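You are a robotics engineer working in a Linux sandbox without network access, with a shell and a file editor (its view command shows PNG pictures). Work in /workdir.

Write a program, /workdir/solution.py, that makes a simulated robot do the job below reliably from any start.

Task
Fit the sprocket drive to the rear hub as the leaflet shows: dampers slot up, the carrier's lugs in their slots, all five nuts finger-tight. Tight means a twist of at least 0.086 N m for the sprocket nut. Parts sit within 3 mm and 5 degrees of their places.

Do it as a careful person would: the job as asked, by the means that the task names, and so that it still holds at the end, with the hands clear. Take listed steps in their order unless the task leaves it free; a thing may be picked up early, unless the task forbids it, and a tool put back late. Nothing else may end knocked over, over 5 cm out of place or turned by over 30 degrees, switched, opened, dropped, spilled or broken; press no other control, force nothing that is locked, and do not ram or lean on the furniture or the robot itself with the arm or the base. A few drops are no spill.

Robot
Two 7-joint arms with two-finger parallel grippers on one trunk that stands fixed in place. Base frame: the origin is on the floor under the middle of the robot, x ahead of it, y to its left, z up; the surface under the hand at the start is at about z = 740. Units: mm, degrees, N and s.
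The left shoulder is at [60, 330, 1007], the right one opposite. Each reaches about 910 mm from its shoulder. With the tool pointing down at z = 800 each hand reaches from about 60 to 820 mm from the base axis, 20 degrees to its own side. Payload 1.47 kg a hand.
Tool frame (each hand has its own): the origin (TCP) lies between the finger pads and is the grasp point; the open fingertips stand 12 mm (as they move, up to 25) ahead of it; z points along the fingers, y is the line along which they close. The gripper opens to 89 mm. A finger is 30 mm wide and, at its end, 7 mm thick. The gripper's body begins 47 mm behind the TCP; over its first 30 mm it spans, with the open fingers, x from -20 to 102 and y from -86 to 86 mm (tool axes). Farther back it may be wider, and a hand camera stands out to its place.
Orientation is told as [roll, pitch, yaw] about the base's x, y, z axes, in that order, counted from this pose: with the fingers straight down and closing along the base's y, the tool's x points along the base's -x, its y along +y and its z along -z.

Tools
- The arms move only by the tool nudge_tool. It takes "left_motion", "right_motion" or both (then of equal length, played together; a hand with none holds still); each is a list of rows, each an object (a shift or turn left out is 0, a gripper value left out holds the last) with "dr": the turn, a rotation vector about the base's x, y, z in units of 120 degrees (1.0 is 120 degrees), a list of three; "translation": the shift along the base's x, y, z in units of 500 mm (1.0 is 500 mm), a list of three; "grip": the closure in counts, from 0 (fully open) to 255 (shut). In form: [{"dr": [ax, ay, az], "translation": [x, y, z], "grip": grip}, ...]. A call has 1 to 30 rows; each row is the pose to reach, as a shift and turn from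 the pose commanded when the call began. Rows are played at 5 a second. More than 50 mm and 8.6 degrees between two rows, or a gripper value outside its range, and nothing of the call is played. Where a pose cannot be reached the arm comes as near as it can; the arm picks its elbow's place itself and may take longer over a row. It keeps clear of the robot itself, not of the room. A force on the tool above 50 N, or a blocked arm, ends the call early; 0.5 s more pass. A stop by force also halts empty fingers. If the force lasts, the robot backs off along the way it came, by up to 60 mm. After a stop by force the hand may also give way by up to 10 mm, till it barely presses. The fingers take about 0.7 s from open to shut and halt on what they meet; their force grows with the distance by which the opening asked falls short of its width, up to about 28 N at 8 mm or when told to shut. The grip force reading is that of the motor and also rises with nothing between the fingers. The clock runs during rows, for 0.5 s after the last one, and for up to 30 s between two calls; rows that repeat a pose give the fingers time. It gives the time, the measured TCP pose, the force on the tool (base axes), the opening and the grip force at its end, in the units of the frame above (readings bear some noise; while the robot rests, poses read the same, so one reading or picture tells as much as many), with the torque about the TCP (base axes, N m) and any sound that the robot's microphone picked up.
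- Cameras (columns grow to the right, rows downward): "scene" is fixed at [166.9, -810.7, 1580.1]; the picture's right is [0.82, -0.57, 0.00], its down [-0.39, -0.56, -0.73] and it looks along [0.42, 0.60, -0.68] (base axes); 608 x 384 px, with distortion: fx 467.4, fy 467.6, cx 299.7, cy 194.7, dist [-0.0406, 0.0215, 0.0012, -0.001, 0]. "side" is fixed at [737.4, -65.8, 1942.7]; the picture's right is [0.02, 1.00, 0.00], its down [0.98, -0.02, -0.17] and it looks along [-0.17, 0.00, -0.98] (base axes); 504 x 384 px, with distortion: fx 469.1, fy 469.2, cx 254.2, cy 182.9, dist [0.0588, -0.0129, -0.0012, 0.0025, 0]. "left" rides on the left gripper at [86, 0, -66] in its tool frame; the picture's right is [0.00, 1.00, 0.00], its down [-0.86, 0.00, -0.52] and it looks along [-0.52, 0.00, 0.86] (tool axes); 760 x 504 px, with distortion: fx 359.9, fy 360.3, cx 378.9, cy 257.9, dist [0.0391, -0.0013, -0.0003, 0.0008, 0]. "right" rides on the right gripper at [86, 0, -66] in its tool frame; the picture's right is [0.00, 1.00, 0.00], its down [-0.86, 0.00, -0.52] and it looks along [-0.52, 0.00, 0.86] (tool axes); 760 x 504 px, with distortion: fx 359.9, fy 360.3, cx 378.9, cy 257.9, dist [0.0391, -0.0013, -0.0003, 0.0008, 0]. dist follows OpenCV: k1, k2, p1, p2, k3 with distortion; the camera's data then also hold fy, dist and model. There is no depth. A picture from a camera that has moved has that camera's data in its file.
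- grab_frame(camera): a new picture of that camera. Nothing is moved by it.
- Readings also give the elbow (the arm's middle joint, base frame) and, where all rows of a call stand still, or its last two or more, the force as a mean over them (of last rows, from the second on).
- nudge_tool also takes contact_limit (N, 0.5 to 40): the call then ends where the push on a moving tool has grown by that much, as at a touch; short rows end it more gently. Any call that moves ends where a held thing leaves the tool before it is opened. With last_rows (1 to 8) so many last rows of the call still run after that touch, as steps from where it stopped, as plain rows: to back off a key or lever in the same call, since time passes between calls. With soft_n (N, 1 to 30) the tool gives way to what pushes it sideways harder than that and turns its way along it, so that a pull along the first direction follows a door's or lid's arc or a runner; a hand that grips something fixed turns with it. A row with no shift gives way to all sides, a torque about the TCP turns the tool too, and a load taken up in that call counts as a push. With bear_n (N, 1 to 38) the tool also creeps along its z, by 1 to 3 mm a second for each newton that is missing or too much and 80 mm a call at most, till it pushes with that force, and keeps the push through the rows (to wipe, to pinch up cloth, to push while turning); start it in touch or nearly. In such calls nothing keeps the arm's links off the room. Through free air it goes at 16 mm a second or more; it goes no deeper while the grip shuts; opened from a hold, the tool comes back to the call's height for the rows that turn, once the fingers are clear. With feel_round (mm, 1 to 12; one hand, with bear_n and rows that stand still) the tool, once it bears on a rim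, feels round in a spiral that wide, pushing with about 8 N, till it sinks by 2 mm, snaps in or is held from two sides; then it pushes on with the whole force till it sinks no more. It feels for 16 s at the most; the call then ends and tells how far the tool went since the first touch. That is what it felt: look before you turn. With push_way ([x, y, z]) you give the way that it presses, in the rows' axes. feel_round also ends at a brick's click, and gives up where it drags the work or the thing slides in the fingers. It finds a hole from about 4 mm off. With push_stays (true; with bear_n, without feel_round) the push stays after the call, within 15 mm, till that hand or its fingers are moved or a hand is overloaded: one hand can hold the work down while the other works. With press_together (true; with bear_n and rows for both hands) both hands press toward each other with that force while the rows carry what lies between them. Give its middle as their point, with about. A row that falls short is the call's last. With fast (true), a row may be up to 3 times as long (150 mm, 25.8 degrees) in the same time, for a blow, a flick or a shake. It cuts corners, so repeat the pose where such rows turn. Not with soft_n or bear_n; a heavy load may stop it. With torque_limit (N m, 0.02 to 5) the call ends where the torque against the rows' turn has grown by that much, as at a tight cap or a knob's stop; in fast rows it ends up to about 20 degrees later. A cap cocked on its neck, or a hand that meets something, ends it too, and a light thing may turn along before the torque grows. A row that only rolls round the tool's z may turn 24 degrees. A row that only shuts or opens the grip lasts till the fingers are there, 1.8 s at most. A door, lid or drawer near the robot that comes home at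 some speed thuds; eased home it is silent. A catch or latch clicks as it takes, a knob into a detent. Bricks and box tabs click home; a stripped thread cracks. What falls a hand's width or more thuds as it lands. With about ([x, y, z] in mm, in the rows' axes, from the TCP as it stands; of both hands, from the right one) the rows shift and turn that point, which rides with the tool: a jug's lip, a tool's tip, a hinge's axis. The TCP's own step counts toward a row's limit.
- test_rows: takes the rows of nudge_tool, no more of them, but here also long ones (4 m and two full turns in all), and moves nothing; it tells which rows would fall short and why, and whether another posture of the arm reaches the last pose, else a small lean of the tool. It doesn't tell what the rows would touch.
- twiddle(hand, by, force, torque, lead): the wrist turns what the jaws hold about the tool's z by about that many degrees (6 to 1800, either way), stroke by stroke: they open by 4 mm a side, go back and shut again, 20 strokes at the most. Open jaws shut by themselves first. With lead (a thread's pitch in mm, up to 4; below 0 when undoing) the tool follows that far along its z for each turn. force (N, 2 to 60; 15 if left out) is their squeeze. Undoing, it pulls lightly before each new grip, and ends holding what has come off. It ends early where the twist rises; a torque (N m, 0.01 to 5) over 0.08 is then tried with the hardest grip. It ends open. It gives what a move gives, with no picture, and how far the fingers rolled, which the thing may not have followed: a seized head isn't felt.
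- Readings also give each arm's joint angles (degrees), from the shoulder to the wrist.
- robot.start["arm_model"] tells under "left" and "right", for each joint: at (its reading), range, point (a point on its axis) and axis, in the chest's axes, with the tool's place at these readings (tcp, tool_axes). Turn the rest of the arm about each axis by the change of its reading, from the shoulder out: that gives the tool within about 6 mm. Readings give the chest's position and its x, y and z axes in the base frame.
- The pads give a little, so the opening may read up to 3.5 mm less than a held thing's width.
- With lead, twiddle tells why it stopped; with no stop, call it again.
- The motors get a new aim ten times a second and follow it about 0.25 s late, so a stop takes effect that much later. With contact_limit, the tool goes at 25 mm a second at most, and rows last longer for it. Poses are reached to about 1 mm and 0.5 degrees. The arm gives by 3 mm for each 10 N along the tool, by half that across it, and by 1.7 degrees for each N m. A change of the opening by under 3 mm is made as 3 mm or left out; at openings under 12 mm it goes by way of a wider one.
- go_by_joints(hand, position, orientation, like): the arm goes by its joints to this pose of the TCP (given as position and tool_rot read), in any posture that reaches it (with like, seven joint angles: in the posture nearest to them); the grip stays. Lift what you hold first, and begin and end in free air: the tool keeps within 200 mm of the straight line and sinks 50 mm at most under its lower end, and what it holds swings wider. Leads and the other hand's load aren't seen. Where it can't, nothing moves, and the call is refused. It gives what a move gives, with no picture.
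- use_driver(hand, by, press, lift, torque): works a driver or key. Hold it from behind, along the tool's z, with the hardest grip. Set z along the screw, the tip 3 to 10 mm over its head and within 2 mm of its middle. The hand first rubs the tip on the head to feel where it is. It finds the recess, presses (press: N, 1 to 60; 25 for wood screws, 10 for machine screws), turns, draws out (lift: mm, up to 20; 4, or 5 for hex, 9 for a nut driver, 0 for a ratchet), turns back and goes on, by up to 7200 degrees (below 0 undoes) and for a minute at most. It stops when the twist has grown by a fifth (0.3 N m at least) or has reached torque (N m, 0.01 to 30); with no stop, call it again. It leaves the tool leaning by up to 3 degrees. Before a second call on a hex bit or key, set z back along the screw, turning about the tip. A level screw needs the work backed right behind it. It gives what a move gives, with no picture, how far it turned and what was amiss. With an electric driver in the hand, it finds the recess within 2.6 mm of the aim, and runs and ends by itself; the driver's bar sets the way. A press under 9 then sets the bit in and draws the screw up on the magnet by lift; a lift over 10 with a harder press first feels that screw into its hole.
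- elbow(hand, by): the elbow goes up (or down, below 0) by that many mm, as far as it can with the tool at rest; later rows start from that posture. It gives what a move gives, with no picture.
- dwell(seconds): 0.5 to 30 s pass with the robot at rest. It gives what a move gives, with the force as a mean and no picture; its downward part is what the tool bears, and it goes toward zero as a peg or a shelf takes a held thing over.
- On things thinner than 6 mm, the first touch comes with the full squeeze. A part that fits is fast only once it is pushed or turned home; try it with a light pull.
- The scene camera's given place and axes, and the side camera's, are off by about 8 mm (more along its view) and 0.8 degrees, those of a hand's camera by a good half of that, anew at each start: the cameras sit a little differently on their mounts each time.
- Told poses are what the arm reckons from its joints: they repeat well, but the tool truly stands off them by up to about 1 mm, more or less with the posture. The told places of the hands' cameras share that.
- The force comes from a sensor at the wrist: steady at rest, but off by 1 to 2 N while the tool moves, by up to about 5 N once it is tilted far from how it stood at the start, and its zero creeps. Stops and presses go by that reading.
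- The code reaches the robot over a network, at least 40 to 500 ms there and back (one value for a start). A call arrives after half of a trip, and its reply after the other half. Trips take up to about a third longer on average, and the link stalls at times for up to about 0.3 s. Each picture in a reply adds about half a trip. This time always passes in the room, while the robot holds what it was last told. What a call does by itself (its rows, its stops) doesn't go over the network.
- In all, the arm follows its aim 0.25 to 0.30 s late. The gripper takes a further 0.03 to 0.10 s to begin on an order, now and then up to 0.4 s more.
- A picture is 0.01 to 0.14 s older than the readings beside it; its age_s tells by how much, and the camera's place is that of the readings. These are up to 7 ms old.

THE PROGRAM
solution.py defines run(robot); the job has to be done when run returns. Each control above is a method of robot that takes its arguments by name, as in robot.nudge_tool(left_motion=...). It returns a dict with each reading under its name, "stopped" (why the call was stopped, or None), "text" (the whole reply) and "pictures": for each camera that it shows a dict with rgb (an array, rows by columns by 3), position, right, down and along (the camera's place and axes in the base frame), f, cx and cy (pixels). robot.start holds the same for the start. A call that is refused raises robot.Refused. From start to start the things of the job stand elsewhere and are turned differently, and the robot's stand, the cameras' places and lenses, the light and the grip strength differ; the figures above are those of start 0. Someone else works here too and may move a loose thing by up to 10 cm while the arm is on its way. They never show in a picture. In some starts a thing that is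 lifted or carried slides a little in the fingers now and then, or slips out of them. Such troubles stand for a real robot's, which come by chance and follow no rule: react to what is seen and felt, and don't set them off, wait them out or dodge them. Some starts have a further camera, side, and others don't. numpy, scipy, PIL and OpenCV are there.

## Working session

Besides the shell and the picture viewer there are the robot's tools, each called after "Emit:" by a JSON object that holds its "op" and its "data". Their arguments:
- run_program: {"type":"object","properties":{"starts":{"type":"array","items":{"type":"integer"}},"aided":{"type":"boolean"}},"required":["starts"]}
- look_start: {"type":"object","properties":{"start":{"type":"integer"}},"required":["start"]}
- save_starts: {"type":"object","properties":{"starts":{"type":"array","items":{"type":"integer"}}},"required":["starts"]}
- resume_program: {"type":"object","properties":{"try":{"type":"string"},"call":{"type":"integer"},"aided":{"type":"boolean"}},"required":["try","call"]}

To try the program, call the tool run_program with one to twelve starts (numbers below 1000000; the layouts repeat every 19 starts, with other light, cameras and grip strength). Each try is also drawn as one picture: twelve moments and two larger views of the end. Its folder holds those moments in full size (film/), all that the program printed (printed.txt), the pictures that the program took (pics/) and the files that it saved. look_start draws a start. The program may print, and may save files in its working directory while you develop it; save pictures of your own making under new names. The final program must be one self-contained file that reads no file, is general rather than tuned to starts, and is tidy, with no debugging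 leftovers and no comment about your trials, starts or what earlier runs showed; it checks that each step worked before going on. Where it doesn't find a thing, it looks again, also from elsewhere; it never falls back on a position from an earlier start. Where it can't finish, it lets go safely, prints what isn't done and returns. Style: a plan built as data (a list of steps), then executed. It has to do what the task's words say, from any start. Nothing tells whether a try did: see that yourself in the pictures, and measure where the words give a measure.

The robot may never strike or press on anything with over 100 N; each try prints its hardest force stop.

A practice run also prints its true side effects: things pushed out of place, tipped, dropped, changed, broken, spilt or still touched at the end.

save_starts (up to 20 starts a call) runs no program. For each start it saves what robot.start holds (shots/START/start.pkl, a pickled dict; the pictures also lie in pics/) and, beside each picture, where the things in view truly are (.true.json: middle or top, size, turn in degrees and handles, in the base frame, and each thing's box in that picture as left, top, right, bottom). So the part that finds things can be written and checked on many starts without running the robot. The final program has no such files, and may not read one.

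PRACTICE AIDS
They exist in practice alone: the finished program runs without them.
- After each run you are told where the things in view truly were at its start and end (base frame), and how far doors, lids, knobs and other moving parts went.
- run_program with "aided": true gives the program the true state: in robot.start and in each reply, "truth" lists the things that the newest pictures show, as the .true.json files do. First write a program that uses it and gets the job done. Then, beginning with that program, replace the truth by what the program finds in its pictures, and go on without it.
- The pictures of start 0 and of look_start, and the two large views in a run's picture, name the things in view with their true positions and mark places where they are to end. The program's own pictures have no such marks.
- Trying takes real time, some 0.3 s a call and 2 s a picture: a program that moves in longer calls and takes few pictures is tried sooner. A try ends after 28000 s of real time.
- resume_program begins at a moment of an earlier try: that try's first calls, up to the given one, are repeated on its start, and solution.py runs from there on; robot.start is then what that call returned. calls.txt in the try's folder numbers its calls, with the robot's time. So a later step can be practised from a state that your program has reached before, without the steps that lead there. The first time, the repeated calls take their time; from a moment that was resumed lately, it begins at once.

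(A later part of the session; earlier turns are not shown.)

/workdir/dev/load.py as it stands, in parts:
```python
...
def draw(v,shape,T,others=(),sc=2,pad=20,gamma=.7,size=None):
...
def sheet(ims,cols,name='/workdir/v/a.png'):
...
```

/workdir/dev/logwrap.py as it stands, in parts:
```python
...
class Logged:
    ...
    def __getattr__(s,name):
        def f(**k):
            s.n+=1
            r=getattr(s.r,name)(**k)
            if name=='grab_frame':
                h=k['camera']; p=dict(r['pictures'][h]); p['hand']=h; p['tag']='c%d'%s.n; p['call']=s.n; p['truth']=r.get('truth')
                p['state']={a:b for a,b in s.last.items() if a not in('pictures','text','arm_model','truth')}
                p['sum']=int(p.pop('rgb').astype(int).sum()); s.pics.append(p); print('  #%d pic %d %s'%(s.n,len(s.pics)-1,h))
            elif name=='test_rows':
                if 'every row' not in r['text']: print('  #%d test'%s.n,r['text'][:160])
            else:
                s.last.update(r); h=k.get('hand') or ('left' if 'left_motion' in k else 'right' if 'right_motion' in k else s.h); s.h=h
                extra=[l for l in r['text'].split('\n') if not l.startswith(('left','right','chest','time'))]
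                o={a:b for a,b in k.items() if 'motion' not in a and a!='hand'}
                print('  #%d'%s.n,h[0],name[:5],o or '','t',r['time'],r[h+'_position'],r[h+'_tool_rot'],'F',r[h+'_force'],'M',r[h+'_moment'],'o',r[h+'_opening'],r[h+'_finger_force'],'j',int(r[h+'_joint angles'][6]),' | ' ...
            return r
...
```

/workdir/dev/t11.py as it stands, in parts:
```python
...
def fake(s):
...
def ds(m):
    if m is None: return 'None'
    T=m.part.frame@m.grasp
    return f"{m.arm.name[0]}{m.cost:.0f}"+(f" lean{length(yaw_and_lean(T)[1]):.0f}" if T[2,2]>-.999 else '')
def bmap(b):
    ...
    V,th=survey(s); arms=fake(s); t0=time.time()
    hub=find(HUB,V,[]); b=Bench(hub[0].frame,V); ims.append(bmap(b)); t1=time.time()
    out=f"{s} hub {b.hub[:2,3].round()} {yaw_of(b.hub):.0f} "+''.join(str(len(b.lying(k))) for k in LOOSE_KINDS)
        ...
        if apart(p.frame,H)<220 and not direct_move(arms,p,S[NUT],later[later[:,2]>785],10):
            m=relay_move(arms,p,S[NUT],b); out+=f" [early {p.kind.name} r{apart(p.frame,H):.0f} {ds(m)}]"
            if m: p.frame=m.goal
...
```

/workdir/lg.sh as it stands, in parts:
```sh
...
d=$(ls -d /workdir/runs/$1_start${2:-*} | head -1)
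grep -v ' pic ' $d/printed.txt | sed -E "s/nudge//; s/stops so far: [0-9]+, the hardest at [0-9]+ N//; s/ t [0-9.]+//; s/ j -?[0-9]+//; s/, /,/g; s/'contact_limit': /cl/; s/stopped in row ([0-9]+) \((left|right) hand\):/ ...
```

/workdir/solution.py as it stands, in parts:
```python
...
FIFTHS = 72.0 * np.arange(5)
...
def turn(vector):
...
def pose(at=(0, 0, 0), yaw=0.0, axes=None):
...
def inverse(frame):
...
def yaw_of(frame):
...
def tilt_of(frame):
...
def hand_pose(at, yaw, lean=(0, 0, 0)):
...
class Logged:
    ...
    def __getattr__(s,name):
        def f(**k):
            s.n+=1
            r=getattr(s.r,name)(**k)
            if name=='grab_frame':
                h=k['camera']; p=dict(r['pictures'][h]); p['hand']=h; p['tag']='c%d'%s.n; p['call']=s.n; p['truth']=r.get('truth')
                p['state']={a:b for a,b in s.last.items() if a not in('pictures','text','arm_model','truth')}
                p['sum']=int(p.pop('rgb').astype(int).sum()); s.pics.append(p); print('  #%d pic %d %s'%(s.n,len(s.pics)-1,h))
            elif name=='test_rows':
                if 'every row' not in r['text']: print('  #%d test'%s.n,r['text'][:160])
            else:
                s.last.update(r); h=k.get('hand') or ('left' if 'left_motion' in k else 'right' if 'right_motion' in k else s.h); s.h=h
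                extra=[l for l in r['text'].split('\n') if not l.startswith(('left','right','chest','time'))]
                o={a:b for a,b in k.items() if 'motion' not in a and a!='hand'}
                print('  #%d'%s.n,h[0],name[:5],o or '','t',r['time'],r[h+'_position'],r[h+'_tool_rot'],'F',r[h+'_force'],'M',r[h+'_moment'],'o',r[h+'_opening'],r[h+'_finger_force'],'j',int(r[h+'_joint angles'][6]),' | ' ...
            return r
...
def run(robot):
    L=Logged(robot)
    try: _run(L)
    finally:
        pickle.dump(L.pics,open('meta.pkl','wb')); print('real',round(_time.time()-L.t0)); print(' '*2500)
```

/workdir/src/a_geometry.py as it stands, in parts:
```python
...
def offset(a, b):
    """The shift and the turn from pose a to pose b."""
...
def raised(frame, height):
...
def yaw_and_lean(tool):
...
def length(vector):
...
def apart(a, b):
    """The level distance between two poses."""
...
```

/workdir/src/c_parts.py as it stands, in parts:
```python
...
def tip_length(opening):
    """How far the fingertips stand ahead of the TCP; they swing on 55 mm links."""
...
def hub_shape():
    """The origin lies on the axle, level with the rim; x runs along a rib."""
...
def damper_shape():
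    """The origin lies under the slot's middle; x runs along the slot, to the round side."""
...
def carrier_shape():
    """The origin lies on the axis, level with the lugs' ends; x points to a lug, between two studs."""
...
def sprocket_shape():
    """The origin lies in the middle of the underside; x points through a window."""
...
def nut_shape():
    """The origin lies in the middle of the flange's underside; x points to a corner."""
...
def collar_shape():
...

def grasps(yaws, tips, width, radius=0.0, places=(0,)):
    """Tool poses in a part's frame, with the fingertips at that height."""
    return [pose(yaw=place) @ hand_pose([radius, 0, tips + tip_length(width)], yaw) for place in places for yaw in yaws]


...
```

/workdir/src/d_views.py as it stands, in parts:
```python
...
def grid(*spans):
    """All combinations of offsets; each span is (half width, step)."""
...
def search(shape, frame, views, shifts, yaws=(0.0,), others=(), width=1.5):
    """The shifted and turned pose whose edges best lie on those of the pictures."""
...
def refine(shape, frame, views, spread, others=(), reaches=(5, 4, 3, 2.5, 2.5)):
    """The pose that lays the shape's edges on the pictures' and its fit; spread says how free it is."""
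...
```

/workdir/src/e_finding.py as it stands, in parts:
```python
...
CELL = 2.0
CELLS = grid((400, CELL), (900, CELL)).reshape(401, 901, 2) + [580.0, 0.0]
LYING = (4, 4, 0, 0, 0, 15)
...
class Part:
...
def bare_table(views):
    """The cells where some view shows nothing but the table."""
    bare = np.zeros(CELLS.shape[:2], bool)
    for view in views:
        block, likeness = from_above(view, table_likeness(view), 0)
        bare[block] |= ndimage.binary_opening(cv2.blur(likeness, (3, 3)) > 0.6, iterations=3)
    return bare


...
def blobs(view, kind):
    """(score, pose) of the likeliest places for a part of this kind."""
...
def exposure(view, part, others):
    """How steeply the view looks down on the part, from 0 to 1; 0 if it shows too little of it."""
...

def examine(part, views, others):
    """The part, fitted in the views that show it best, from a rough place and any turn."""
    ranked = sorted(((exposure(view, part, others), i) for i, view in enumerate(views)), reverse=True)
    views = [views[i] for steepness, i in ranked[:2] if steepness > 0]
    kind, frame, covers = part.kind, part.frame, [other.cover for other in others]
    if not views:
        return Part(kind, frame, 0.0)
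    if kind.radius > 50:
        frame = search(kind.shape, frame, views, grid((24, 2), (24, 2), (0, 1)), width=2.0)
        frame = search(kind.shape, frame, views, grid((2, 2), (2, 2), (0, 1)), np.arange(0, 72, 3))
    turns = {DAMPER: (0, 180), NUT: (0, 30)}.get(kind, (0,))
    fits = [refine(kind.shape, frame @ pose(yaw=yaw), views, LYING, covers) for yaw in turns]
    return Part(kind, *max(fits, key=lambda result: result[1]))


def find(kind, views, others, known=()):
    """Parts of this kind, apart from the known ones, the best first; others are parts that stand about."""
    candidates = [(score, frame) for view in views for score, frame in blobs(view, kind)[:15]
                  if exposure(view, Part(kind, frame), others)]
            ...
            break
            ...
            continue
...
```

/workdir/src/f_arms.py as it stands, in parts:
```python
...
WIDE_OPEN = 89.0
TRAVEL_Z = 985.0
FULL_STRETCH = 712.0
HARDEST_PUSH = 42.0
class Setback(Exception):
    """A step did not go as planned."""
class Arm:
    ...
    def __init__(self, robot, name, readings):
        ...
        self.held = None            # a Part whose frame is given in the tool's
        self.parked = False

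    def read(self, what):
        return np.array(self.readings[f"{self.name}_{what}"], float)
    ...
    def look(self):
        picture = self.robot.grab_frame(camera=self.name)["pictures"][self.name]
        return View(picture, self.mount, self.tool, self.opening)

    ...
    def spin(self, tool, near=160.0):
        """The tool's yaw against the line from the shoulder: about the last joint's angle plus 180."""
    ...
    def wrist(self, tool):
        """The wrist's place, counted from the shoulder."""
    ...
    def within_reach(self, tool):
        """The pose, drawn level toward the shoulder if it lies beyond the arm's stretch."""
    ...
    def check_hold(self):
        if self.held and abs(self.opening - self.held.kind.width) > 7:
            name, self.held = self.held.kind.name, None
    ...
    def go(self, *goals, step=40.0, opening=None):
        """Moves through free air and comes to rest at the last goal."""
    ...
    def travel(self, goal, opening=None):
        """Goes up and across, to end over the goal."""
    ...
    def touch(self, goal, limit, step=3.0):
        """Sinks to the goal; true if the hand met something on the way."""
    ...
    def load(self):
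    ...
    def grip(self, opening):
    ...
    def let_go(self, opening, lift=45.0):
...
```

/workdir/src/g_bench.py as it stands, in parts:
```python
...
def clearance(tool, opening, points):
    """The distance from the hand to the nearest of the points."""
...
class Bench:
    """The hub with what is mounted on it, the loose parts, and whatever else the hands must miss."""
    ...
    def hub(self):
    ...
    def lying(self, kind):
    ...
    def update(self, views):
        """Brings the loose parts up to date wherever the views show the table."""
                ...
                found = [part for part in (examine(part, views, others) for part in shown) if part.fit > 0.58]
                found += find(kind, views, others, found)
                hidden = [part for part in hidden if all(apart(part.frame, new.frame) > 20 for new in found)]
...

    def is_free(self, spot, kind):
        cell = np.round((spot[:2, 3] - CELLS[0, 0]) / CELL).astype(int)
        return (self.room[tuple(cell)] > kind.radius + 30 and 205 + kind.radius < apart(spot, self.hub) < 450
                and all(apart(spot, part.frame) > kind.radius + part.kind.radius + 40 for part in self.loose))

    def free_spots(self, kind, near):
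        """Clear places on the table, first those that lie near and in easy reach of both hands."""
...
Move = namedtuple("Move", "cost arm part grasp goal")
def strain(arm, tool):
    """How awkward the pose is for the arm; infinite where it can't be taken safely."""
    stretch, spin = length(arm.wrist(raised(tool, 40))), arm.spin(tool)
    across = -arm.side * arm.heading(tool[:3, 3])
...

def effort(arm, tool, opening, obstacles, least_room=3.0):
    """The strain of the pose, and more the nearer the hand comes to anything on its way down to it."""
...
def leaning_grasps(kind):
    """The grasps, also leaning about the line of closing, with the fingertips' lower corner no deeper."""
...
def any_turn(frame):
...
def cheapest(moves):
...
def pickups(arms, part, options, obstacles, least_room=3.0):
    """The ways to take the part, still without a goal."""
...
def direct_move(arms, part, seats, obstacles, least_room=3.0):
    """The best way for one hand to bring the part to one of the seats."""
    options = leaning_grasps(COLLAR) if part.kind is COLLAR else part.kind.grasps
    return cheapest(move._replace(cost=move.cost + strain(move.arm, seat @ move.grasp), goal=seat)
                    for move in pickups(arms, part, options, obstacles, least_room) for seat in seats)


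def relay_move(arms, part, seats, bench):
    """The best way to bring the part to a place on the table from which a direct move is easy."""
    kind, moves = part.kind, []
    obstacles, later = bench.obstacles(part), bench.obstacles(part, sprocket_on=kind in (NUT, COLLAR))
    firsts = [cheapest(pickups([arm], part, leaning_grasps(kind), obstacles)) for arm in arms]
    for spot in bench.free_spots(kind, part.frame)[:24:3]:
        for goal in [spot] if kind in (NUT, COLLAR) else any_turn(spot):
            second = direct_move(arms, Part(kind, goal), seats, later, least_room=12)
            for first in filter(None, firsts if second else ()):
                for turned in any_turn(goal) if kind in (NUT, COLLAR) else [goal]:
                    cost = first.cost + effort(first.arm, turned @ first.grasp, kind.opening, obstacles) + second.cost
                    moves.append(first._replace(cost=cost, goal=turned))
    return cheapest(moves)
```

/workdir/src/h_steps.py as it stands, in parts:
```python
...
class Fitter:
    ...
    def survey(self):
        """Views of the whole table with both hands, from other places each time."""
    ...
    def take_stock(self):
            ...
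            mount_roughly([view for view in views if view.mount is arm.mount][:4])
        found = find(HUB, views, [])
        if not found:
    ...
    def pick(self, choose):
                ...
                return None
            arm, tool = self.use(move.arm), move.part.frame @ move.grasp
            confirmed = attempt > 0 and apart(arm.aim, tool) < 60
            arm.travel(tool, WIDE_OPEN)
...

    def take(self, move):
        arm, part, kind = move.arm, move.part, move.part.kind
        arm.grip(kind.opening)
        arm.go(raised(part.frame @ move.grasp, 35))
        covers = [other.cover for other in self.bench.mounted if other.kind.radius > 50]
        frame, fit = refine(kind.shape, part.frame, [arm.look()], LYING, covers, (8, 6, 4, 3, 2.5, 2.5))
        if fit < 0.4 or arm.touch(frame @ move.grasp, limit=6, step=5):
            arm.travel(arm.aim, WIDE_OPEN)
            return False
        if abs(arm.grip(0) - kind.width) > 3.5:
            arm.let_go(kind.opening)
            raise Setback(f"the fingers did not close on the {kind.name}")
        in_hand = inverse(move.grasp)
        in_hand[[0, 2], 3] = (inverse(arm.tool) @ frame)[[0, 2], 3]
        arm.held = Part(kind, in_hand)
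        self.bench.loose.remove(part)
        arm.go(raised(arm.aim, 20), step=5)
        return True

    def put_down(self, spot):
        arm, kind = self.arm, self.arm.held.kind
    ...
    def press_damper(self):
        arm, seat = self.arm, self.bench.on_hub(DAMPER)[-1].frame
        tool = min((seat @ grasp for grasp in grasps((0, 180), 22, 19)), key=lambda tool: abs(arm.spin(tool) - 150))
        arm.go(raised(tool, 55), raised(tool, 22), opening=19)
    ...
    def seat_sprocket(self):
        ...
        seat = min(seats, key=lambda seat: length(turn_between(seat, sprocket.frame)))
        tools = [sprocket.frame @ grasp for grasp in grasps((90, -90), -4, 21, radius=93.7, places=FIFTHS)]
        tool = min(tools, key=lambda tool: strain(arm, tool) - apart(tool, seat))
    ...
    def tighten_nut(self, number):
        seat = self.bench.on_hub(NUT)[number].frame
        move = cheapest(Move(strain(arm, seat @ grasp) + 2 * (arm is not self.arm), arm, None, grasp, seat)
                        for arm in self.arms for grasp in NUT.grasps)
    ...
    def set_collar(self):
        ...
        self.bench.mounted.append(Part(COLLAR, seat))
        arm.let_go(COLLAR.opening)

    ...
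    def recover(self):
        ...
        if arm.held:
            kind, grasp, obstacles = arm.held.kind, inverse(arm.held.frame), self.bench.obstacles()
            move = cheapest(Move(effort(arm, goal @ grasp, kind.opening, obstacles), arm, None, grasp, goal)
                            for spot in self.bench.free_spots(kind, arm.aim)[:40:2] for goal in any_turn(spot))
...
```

```bash
cd /workdir && python3 - <<'E'
p='src/e_finding.py'; s=open(p).read()
i=s.index('def find(kind')
s=s[:i]+'''def find(kind, views, others, wanted, known=()):
    """Up to so many parts of this kind besides the known ones; others are parts that stand about."""
    candidates = [(score, frame) for view in (views if wanted else ()) for score, frame in blobs(view, kind)[:15]
                  if exposure(view, Part(kind, frame), others)]
    tried, found = [], []
    for score, frame in sorted(candidates, key=lambda blob: -blob[0]):
        if len(tried) >= 15 or sum(part.fit > 0.7 for part in found) >= wanted:
            break
        if all(apart(frame, earlier) > 0.4 * kind.radius for earlier in tried):
            tried.append(frame)
            part = examine(Part(kind, frame), views, others)
            alone = all(apart(part.frame, other.frame) > 18 for other in [*found, *known, *others])
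            if alone and part.fit > (0.52 if kind.radius > 50 else max(0.58, 1.35 - score)):
                found.append(part)
    return sorted(found, key=lambda part: -part.fit)[:wanted]


'''
open(p,'w').write(s)
E
sed -i 's/found += find(kind, views, others, found)/found += find(kind, views, others, max(0, wanted - len(found)), found)/' src/g_bench.py; sed -i 's/find(HUB, views, \[\])/find(HUB, views, [], 1)/' src/h_steps.py; cd dev; sed -i 's/find(HUB,V,\[\])/find(HUB,V,[],1)/' t11.py
python3 - <<'E'
from t11 import *
V,th=survey(0); hub=find(HUB,V,[],1)
for i,v in enumerate(V):
    for sc,T in blobs(v,COLLAR):
        if length(T[:2,3]-[722,-159])<12: print(i,sc,exposure(v,Part(COLLAR,T),hub),examine(Part(COLLAR,T),V,hub).fit,[x[0] for x in blobs(v,COLLAR)].index(sc))
b=Bench(hub[0].frame,V)
for p in b.lying(DAMPER): print(p.frame[:2,3].round(),[s[:2,3].tolist() for s in b.free_spots(DAMPER,p.frame)[:8]])
sheet([bmap(b)],1)
E
```

```text
3 0.7142059 0.8451734665435625 0.49851476621525964 6
9 0.64370173 0.9813197838830399 0.8582009323942128 9
10 0.57016456 0.9185901294333251 0.8582458284808628 5
11 0.6158262 0.7379862675080379 0.8582458284808628 4
[554. 332.] [[430.0, 30.0], [430.0, -390.0]]
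[656. 254.] [[430.0, 30.0], [430.0, -390.0]]
[448. 238.] [[430.0, 30.0], [430.0, -390.0]]
[543. 254.] [[430.0, 30.0], [430.0, -390.0]]
[453. 145.] [[430.0, 30.0], [430.0, -390.0]]
```

View /workdir/v/a.png

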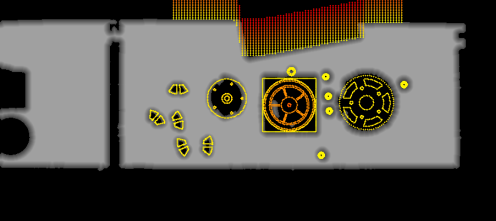

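```bash
cd /workdir && cat > ed.py <<'E'
def rep(p,a,b):
    p='/workdir/src/'+p; s=open(p).read(); assert s.count(a)==1,(p,s.count(a),a); open(p,'w').write(s.replace(a,b))
def fn(p,name,new):
    """replace def name (function or method) by new text"""
    import ast
    p='/workdir/src/'+p; s=open(p).read(); L=s.split('\n')
    ns=[n for n in ast.walk(ast.parse(s)) if isinstance(n,(ast.FunctionDef,ast.ClassDef)) and n.name==name]; assert len(ns)==1,(name,len(ns)); n=ns[0]
    a=min([n.lineno]+[d.lineno for d in n.decorator_list])-1
    L[a:n.end_lineno+(0 if new else 1 if n.col_offset else 2)]=new.strip('\n').split('\n') if new else []
    open(p,'w').write('\n'.join(L))
E
python3 - <<'E'
from ed import *
rep('e_finding.py','''np.arange(0, 72, 3))
''','''np.arange(0, 72, 3))
    elif kind is not DAMPER:
        frame = search(kind.shape, frame, views, grid((6, 1), (6, 1), (0, 1)), others=covers)
''')
fn('g_bench.py','is_free','''
    def is_free(self, spot, kind):
        cell = np.round((spot[:2, 3] - CELLS[0, 0]) / CELL).astype(int)
        return (self.room[tuple(cell)] > max(45, kind.radius + 15) and 170 < apart(spot, self.hub) < 450
                and all(apart(spot, part.frame) > kind.radius + part.kind.radius + 22 for part in self.loose))
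''')
fn('g_bench.py','relay_move','''
def relay_move(arms, part, seats, bench):
    """The best way to bring the part to a place on the table from which a direct move is easy."""
    kind, turns_freely = part.kind, part.kind in (NUT, COLLAR)
    obstacles, later = bench.obstacles(part), bench.obstacles(part, sprocket_on=turns_freely)
    firsts = list(filter(None, (cheapest(pickups([arm], part, leaning_grasps(kind), obstacles)) for arm in arms)))

    def by_way_of(spot):
        onward = direct_move(arms, Part(kind, spot), seats, later, least_room=12)
        for first, goal in itertools.product(firsts if onward else (), any_turn(spot) if turns_freely else [spot]):
            cost = effort(first.arm, goal @ first.grasp, kind.opening, obstacles)
            yield first._replace(cost=first.cost + cost + onward.cost, goal=goal)

    moves = (cheapest(move for turned in ([spot] if turns_freely else any_turn(spot)) for move in by_way_of(turned))
             for spot in (bench.free_spots(kind, part.frame) if firsts else ()))
    return cheapest(itertools.islice(filter(None, moves), 15))
''')
E
cd dev; export OMP_NUM_THREADS=1; (python3 t11.py 0 1 2 3 5 6 & python3 t11.py 7 8 9 10 11 12; wait)
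```

```text
0 hub [ 600. -150.] 18 11515 [early collar r122 None] [early nut r146 r22] [early nut r168 r19] [early nut r147 r24 lean8] dam: l13 RELAY(l20 [490.  30.]) r15 RELAY(l20 [490.  30.]) r12 car: r13 spr: r9 nut: r9 r8 r9 r8 r10 col: RELAY(None ) 10s 1s
7 hub [552. 201.] 22 11515 [early nut r163 l29 lean8] [early nut r144 l22 lean8] dam: l15 l9 l8 l10 l9 car: l9 spr: l10 nut: l8 l17 l11 l8 l8 col: l8 11s 1s
1 hub [497.  99.] 18 11515 dam: l7 RELAY(l34 lean16 [310. 180.]) l9 l9 l9 car: l8 spr: r9 nut: r7 r9 r9 l9 r8 col: l7 8s 0s
8 hub [448. 200.] 18 11515 [early nut r159 l23] [early nut r147 l24 lean8] [early nut r175 l19] dam: l7 l9 RELAY(l20 lean16 [280. 390.]) l8 l8 car: l7 spr: l9 nut: l11 r11 l8 l9 l8 col: l7 7s 1s
2 hub [500. 150.] 18 11515 [early nut r172 l16] dam: l7 l8 l8 RELAY(None ) l9 car: l8 spr: l9 nut: r10 r10 r10 l7 l9 col: l12 lean16 11s 0s
9 hub [452.   1.] 19 11515 [early nut r168 r18] [early nut r177 r15] dam: l8 l7 l9 l7 RELAY(l19 lean8 [280. 330.]) car: l8 spr: r8 nut: r7 r7 r7 r7 r7 col: l7 11s 1s
3 hub [601. -48.] 19 11515 [early collar r144 None] dam: r10 l13 l13 l10 RELAY(l21 [430.  60.]) car: l12 spr: r9 nut: r9 r15 r8 r8 r9 col: RELAY(None ) 9s 1s
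10 hub [551.  52.] 17 11515 [early nut r170 l17] dam: l9 l9 l10 l10 RELAY(l21 lean8 [370. 330.]) car: l9 spr: r9 nut: r11 r9 r8 r8 l8 col: l9 8s 1s
11 hub [501. 150.] 17 11515 dam: l7 l10 l7 l9 l8 car: l8 spr: l9 nut: r10 l9 l9 l8 l11 col: l10 7s 0s
5 hub [503. -50.] 19 11514 dam: l8 l8 l8 l8 l9 car: l9 spr: r9 nut: r8 r7 l10 r8 col: r12 lean8 10s 0s
12 hub [450. 100.] 18 11505 [early nut r150 l15] [early nut r173 r19] dam: l7 l8 l9 l8 l8 car: l8 spr: r9 nut: l6 r8 r8 l11 l11 col: 8s 1s
6 hub [454. 100.] 18 11515 [early nut r166 l16] [early nut r154 l20] dam: l8 l9 l8 l9 l8 car: l9 spr: r9 nut: r8 l10 l6 l10 r15 col: l7 9s 1s
```

```bash
cd /workdir/dev; export OMP_NUM_THREADS=1; python3 - <<'E'
from t11 import *
st=pickle.load(open('../shots/0/start.pkl','rb')); print([j['range'] for j in st['arm_model']['left']['joints']] if 'joints' in st['arm_model']['left'] else st['arm_model']['left'])
V,th=survey(12); hub=find(HUB,V,[],1); print([t['centre'] for t in th if 'collar' in t['name']])
for i,v in enumerate(V):
    for sc,T in blobs(v,COLLAR):
        if length(T[:2,3]-[717,313])<12: print(i,sc,exposure(v,Part(COLLAR,T),hub),examine(Part(COLLAR,T),V,hub).fit,[x[0] for x in blobs(v,COLLAR)].index(sc))
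for s in (0,3):
    V,th=survey(s); arms=fake(s); b=Bench(find(HUB,V,[],1)[0].frame,V); p=b.lying(COLLAR)[0]; print(s,p.frame[:2,3].round(),b.hub[:2,3].round(),'leaflet foot',b.fixtures[0][abs(b.fixtures[0][:,1]-p.frame[1,3])<10][:,0].min())
    R=[]
    for a in arms:
      for g in leaning_grasps(COLLAR):
        T=p.frame@g; c=lambda o:min(clearance(a.within_reach(raised(T,l)),40,o) for l in (0,40,80,120))
        if 20<a.spin(T)<280 and length(a.wrist(raised(T,40)))<722: R.append((round(c(b.obstacles(p)),1),round(c(b.fixtures[0])),a.name[0],round(yaw_and_lean(T)[0]),yaw_and_lean(T)[1].round()[:2].tolist(),round(length(a.wrist(raised(T,40))))))
    print(len(R),sorted(R,reverse=True)[:6])
E
```

```text
{'at': [46.48, -13.32, -7.64, 107.14, -1.74, 86.05, -140.87], 'range': [[-175.0, 175.0], [-116.0, 118.0], [-175.0, 175.0], [-3.0, 181.0], [-175.0, 175.0], [-95.0, 178.0], [-175.0, 175.0]], 'point': [[60.0, 330.0, 0.0], [60.0, 330.0, 0.0], [13.5, 378.9, 285.1], [53.5, 347.0, 297.1], [324.0, 129.7, 350.9], [324.0, 129.7, 350.9], [382.9, 81.7, 253.9]], 'axis': [[0.0, 0.0, -1.0], [0.7251, 0.6886, 0.0], [0.1586, -0.167, -0.9731], [0.6296, 0.7763, -0.0306], [-0.7735, 0.6301, 0.0687], [0.6315, 0.7753, -0.0004], [0.0001, 0.0004, 1.0]], 'slides': [False, False, False, False, False, False, False], 'tcp': [382.9, 81.6, 104.1], 'tool_axes': [[-1.0, 0.0007, 0.0001], [0.0007, 1.0, -0.0004], [-0.0001, -0.0004, -1.0]]}
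[[717.0, 313.0, 748.0]]
3 0.6889234 0.8981610856305684 0.50512686341108 1
4 0.79712296 0.986027702148177 0.50512686341108 0
5 0.9366556 0.8704128700972784 0.50512686341108 0
0 [ 722. -158.] [ 600. -150.] leaflet foot 798.0
70 [(0.0, 50, 'r', -15, [-4.0, -15.0], 620), (0.0, 49, 'r', -15, [-2.0, -8.0], 653), (0.0, 46, 'r', -30, [-8.0, -14.0], 633), (0.0, 46, 'r', -120, [14.0, -8.0], 634), (0.0, 45, 'r', -30, [-4.0, -7.0], 659), (0.0, 43, 'r', 150, [-8.0, -14.0], 633)]
3 [745. -59.] [601. -48.] leaflet foot 810.0
28 [(0.0, 51, 'r', 0, [0.0, -16.0], 667), (0.0, 50, 'r', 0, [0.0, -8.0], 703), (0.0, 44, 'r', -15, [-4.0, -15.0], 678), (0.0, 43, 'r', -15, [-2.0, -8.0], 708), (0.0, 40, 'r', -30, [-4.0, -7.0], 716), (0.0, 40, 'r', -30, [-8.0, -14.0], 693)]
```

```bash
cd /workdir/dev; export OMP_NUM_THREADS=1; python3 - <<'E'
from t11 import *
V,th=survey(12); ims=[]
for i in (3,4,5):
    for sc,T in blobs(V[i],COLLAR):
        if length(T[:2,3]-[717,313])<12:
            p=examine(Part(COLLAR,T),V,[]); T2,f=refine(COLLAR.shape,T,[V[i]],LYING); print(T[:2,3],p.frame[:2,3].round(1),T2[:2,3].round(1),f); ims+=[draw(V[i],COLLAR.shape,p.frame,size=220),draw(V[i],COLLAR.shape,T2,size=220)]
sheet(ims,6)
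E
```

```text
[718. 314.] [711.4 316.4] [718.3 312.7] 0.8925481491105657
[718. 312.] [711.4 316.4] [716.9 312.6] 0.8103152693264069
[718. 312.] [711.4 316.4] [716.3 312.8] 0.8589529036641954
```

View /workdir/v/a.png

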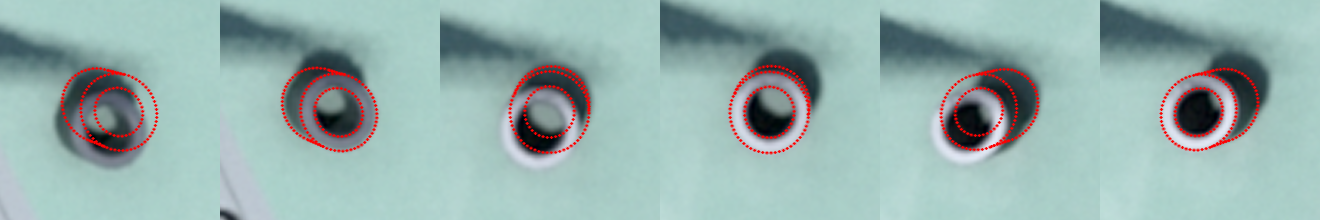

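```bash
cd /workdir && python3 - <<'E'
from ed import *
fn('e_finding.py','examine','''
def examine(part, views, others):
    """The part, fitted in the views that show it best, from a rough place and any turn."""
    ranked = sorted(((exposure(view, part, others), i) for i, view in enumerate(views)), reverse=True)
    views = [views[i] for steepness, i in ranked[:2] if steepness > 0]
    kind, frame, covers = part.kind, part.frame, [other.cover for other in others]
    if not views:
        return Part(kind, frame, 0.0)
    if kind.big:
        near = search(kind.shape, frame, views, grid((24, 2), (24, 2), (0, 1)), width=2.0)
        starts = [frame, search(kind.shape, near, views, grid((2, 2), (2, 2), (0, 1)), np.arange(0, 72, 3))]
    else:
        starts = [frame, frame @ pose(yaw=180 if kind is DAMPER else 30)]
        starts += [search(kind.shape, start, views, grid((6, 1), (6, 1), (0, 1)), others=covers) for start in starts]
    fits = [refine(kind.shape, start, views, LYING, covers) for start in starts]
    return Part(kind, *max(fits, key=lambda result: result[1]))
''')
p='src/c_parts.py'; s=open(p).read()
i=s.index('def grasps(')
s=s[:i]+'''Grasp = namedtuple("Grasp", "tool width opening")    # the tool's pose in the part's frame, and both openings


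def grasps(yaws, tips, width, opening, radius=0.0, places=(0,), off_centre=(0,)):
    """Grasps from above, with the fingertips at that height on the part."""
    return [Grasp(pose(yaw=place) @ hand_pose([radius, 0, tips + tip_length(width)], yaw) @ pose([shift, 0, 0]),
                  width, opening) for place in places for yaw in yaws for shift in off_centre]


@dataclass(eq=False)
class Kind:
    name: str
    shape: Shape
    radius: float
    face: float             # the height of its widest face
    rest: float = 0.0       # how far over the table it lies
    count: int = 1
    grasps: list = ()       # those by which it can be mounted
    spare: list = ()        # those that only serve to get it out of a tight place

    @property
    def big(self):
        return self.radius > 50


HUB = Kind("hub", hub_shape(), radius=94, face=-28, rest=114.5)
DAMPER = Kind("damper", damper_shape(), radius=35, face=18, count=5,
              grasps=grasps((90, -90), 15, 31.7, 48, radius=-0.8), spare=grasps((0, 180), 8, 68, 82, radius=5))
CARRIER = Kind("carrier", carrier_shape(), radius=71, face=22, grasps=grasps(range(0, 360, 36), 26, 50, 64))
SPROCKET = Kind("sprocket", sprocket_shape(), radius=104, face=6, rest=18,
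                grasps=grasps((90, -90), -1.9, 37.2, 51, radius=40.8, places=FIFTHS))
NUT = Kind("nut", nut_shape(), radius=11, face=7, count=5, grasps=grasps(range(0, 360, 60), 2.5, 19.6, 32),
           spare=grasps(range(0, 360, 20), 4, 19.6, 30, off_centre=(0, 6, -6)))
COLLAR = Kind("collar", collar_shape(), radius=14, face=13, grasps=grasps(range(0, 360, 15), 4, 28, 40),
              spare=grasps(range(0, 360, 15), 8, 28, 38, off_centre=(0, 7, -7)))
LOOSE_KINDS = (SPROCKET, CARRIER, DAMPER, COLLAR, NUT)


'''
open(p,'w').write(s)
import glob
for p in glob.glob('src/[efgh]*.py'):
    s=open(p).read(); open(p,'w').write(s.replace('kind.radius > 50','kind.big'))
p='src/g_bench.py'; s=open(p).read()
i=s.index('def effort(')
s=s[:i]+'''def effort(arm, frame, grasp, obstacles, least_room=3.0):
    """The strain of grasping at that pose, and more the nearer the hand comes to anything on its way down."""
    tool = frame @ grasp.tool
    cost = strain(arm, tool)
    if cost < math.inf:
        near = obstacles[np.linalg.norm(obstacles[:, :2] - tool[:2, 3], axis=1) < 220]
        room = min(clearance(arm.within_reach(raised(tool, lift)), grasp.opening, near) for lift in (0, 40, 80, 120))
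        cost += math.inf if room < least_room else 60 / min(room, 30) + length(yaw_and_lean(tool)[1]) / 4
    return cost


def leaning_grasps(kind):
    """All grasps, also leaning about the line of closing, with the fingertips' lower corner no deeper."""
    leans = (0,) if kind.big else (0, 4, -4, 8, -8, 14, -14, 22, -22)
    for grasp, lean in itertools.product([*kind.grasps, *kind.spare], leans):
        tips = pose([0, 0, tip_length(grasp.width)])
        tool = grasp.tool @ tips @ pose(axes=turn([0, lean, 0])) @ inverse(tips)
        yield grasp._replace(tool=raised(tool, 15 * math.sin(math.radians(abs(lean)))))


def any_turn(frame):
    return [frame @ pose(yaw=yaw) for yaw in range(0, 360, 30)]


def cheapest(moves):
    return min((move for move in moves if move and move.cost < math.inf), key=lambda move: move.cost, default=None)


def pickups(arms, part, options, obstacles, least_room=3.0):
    """The ways to take the part, still without a goal."""
    moves = [Move(effort(arm, part.frame, grasp, obstacles, least_room), arm, part, grasp, None)
             for grasp in options for arm in arms]
    return [move for move in moves if move.cost < math.inf]


def direct_move(arms, part, seats, obstacles, least_room):
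    """The best way for one hand to bring the part to one of the seats."""
    return cheapest(move._replace(cost=move.cost + strain(move.arm, seat @ move.grasp.tool), goal=seat)
                    for move in pickups(arms, part, part.kind.grasps, obstacles, least_room) for seat in seats)


def relay_move(arms, part, seats, bench):
    """The best way to bring the part to a place on the table from which a direct move is easy."""
    kind, turns_freely = part.kind, part.kind in (NUT, COLLAR)
    obstacles, later = bench.obstacles(part), bench.obstacles(part, sprocket_on=turns_freely)
    firsts = list(filter(None, (cheapest(pickups([arm], part, leaning_grasps(kind), obstacles)) for arm in arms)))

    def by_way_of(spot):
        onward = direct_move(arms, Part(kind, spot), seats, later, least_room=12)
        for first, goal in itertools.product(firsts if onward else (), any_turn(spot) if turns_freely else [spot]):
            yield first._replace(cost=first.cost + effort(first.arm, goal, first.grasp, obstacles) + onward.cost,
                                 goal=goal)

    moves = (cheapest(move for turned in ([spot] if turns_freely else any_turn(spot)) for move in by_way_of(turned))
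             for spot in (bench.free_spots(kind, part.frame) if firsts else ()))
    return cheapest(itertools.islice(filter(None, moves), 15))


'''
open(p,'w').write(s)
rep('f_arms.py','FULL_STRETCH = 712.0','FULL_STRETCH = 719.0')
rep('g_bench.py','raised(tool, 40))), arm','raised(tool, 25))), arm')
rep('f_arms.py','''        self.parked = False

    def read''','''        self.grasp = None
        self.parked = False

    def read''')
rep('f_arms.py','self.held.kind.width','self.grasp.width')
H='h_steps.py'
rep(H,'move.part.frame @ move.grasp\n','move.part.frame @ move.grasp.tool\n')
fn(H,'take','''
    def take(self, move):
        arm, part, grasp = move.arm, move.part, move.grasp
        arm.grip(grasp.opening)
        arm.go(raised(part.frame @ grasp.tool, 35))
        covers = [other.cover for other in self.bench.mounted if other.kind.big]
        frame, fit = refine(part.kind.shape, part.frame, [arm.look()], LYING, covers, (8, 6, 4, 3, 2.5, 2.5))
        if fit < 0.4 or arm.touch(frame @ grasp.tool, limit=6, step=5):
            arm.travel(arm.aim, WIDE_OPEN)
            return False
        if abs(arm.grip(0) - grasp.width) > 3.5:
            arm.let_go(grasp.opening)
            raise Setback(f"the fingers did not close on the {part.kind.name}")
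        in_hand = inverse(grasp.tool)
        in_hand[[0, 2], 3] = (inverse(arm.tool) @ frame)[[0, 2], 3]
        arm.held, arm.grasp = Part(part.kind, in_hand), grasp
        self.bench.loose.remove(part)
        arm.go(raised(arm.aim, 20), step=5)
        return True
''')
rep(H,'''spot))
        arm.let_go(kind.opening)''','''spot))
        arm.let_go(arm.grasp.opening)''')
rep(H,'''        tool = min((seat @ grasp for grasp in grasps((0, 180), 22, 19)), key=lambda tool: abs(arm.spin(tool) - 150))''','''        tool = min((seat @ grasp.tool for grasp in grasps((0, 180), 22, 19, 19)), key=lambda tool: strain(arm, tool))''')
rep(H,'sprocket.frame @ grasp for grasp in grasps((90, -90), -4, 21, radius','sprocket.frame @ grasp.tool for grasp in grasps((90, -90), -4, 21.3, 30, radius')
rep(H,'strain(arm, seat @ grasp) + 2','strain(arm, seat @ grasp.tool) + 2')
rep(H,'seat @ move.grasp\n','seat @ move.grasp.tool\n')
rep(H,'arm.let_go(COLLAR.opening)','arm.let_go(arm.grasp.opening)')
rep(H,'inverse(arm.held.frame), self.bench.obstacles()','arm.grasp, self.bench.obstacles()')
rep(H,'effort(arm, goal @ grasp, kind.opening, obstacles)','effort(arm, goal, grasp, obstacles)')
E
cd dev; sed -i 's/T=m.part.frame@m.grasp/T=m.part.frame@m.grasp.tool/; s/return f"{m.arm.name\[0\]}{m.cost:.0f}"+/return f"{m.arm.name[0]}{m.cost:.0f}"+(f" st{length(m.arm.wrist(T)):.0f}" if length(m.arm.wrist(T))>680 else "")+/' t11.py; export OMP_NUM_THREADS=1; (python3 t11.py 0 1 2 & python3 t11.py 3 7 12; wait)
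cat > logwrap.py <<'E'

import pickle, time as _time, sys as _sys
def _r(x,n=1): return np.round(np.asarray(x,float),n).tolist()
class Logged:
    def __init__(s,r):
        s.r=r; s.start=r.start; s.Refused=r.Refused; s.last=dict(r.start); s.pics=[]; s.n=0; s.t0=_time.time(); s.h='left'
    def __getattr__(s,name):
        def f(**k):
            s.n+=1
            r=getattr(s.r,name)(**k)
            if name=='grab_frame':
                h=k['camera']; p=dict(r['pictures'][h]); p['hand']=h; p['tag']='c%d'%s.n; p['call']=s.n; p['truth']=r.get('truth')
                p['state']={a:b for a,b in s.last.items() if a not in('pictures','text','arm_model','truth')}
                p['sum']=int(p.pop('rgb').astype(int).sum()); s.pics.append(p); print('  #%d pic %d %s'%(s.n,len(s.pics)-1,h))
            elif name=='test_rows':
                if 'every row' not in r['text']: print('  #%d test'%s.n,r['text'][:160])
            else:
                s.last.update(r); h=k.get('hand') or ('left' if 'left_motion' in k else 'right' if 'right_motion' in k else s.h); s.h=h
                extra=[l for l in r['text'].split('\n') if not l.startswith(('left','right','chest','time','stops so far'))]
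                o={a:b for a,b in k.items() if 'motion' not in a and a!='hand'}
                print('  #%d'%s.n,h[0],name[:5],o or '','t',r['time'],r[h+'_position'],r[h+'_tool_rot'],'F',r[h+'_force'],'M',r[h+'_moment'],'o',r[h+'_opening'],r[h+'_finger_force'],'j',int(r[h+'_joint angles'][6]),' | '.join(extra).replace('the force on the tool changed by as much as was asked; the commanded pose now lies on the row\'s line, as far along as the tool got','touch'))
            return r
        return f
_refine=refine
def refine(shape,frame,views,*a,**k):
    T,f=_refine(shape,frame,views,*a,**k); who=_sys._getframe(1).f_code.co_name
    if who in dir(Fitter): print('  ~',who,[K.name for K in (HUB,*LOOSE_KINDS) if K.shape is shape],'p%d'%(len(_L.pics)-1),_r(T[:3,3]),round(yaw_of(T),1),'d',_r(offset(frame,T)),'fit',round(f,2))
    return T,f
_mx=mount_exactly
def mount_exactly(views,hub):
    m0=views[0].mount.copy(); T,f=_mx(views,hub); print('  ~ mount',_r(offset(m0,views[0].mount),2),'hub',_r(T[:3,3],2),round(yaw_of(T),2),'fit',round(f,2)); return T,f
_upd=Bench.update
def _update(s,views):
    old=list(s.loose); _upd(s,views)
    diff=lambda A,B:[(p.kind.name,_r(p.frame[:3,3],0),round(tilt_of(p.frame)),round(p.fit,2)) for p in A if all(apart(p.frame,q.frame)>8 or p.kind is not q.kind for q in B)]
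    if not old: print('  ~ bench',''.join(str(len(s.lying(k))) for k in LOOSE_KINDS))
    elif diff(old,s.loose) or diff(s.loose,old): print('  ~ bench p%d gone'%(len(_L.pics)-1),diff(old,s.loose),'new',diff(s.loose,old))
Bench.update=_update
_att=attempt; _states={}
def _dump(F):
    P=lambda p:p and (p.kind.name,p.frame.copy())
    b=F.bench and {k:([P(p) for p in v] if k in('mounted','loose') else v.astype(np.uint8) if k=='room' else copy.deepcopy(v)) for k,v in vars(F.bench).items()}
    return dict(call=_L.n,bench=b,arm=F.arms.index(F.arm),arms=[dict(mount=a.mount.copy(),bias=a.bias.copy(),aim=a.aim.copy(),parked=a.parked) for a in F.arms])
def attempt(robot,fitter,step):
    i=[k for k,s in enumerate(_PLAN) if s is step]
    print('STEP',i,step.words,'call',_L.n,'t',_L.last['time'])
    if i: _states.setdefault(i[0],_dump(fitter))
    return _att(robot,fitter,step)
_run=run; _PLAN=list(PLAN)
def run(robot):
    global _L
    _L=L=Logged(robot)
    try: _run(L)
    finally:
        import gzip
        pickle.dump(L.pics,open('meta.pkl','wb')); f=gzip.open('states.pkl','wb'); pickle.dump(_states,f); f.close(); print('real',round(_time.time()-L.t0),'sim',L.last['time']); print(' '*2500)
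E
cd ..; ./mk.sh; python3 -m pyflakes solution.py 2>&1 | head
```

```text
3 hub [601. -48.] 19 11515 [early collar r149 r35 st709 lean8] dam: r11 l15 l14 r15 l10 car: l12 spr: r10 nut: r10 r16 st706 r9 r9 r9 col: r9 14s 1s
0 hub [ 600. -150.] 18 11515 [early collar r122 None] [early nut r146 r24] [early nut r168 r21] [early nut r147 r24] dam: l14 l16 r16 st689 RELAY(l21 [490.  30.]) r12 car: r13 st697 spr: r10 nut: r9 r9 r9 r9 r11 col: RELAY(None ) 15s 3s
7 hub [552. 201.] 22 11515 [early nut r163 l24] [early nut r144 l20] dam: l19 l10 l9 l10 l10 car: l10 spr: l10 nut: l8 l17 st707 l11 l9 l8 col: l9 15s 1s
1 hub [497.  99.] 18 11515 dam: l7 RELAY(l33 lean22 [310. 180.]) l10 l10 l10 car: l9 spr: r9 nut: r8 r9 r9 l9 r9 col: l8 14s 0s
12 hub [450. 100.] 18 11515 [early nut r150 l17] [early nut r173 r21] dam: l8 l9 l9 l9 l9 car: l9 spr: r10 nut: l7 r9 r8 r13 l11 col: RELAY(l28 lean14 [280. 330.]) 11s 2s
2 hub [500. 150.] 18 11515 [early collar r166 l19] [early nut r172 l20 lean4] dam: l8 l9 l9 RELAY(l33 lean14 [340. 330.]) l9 car: l9 spr: l10 nut: r10 r11 r11 l8 l10 col: l8 13s 2s
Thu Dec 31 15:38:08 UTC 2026
python3.13: No module named pyflakes
```

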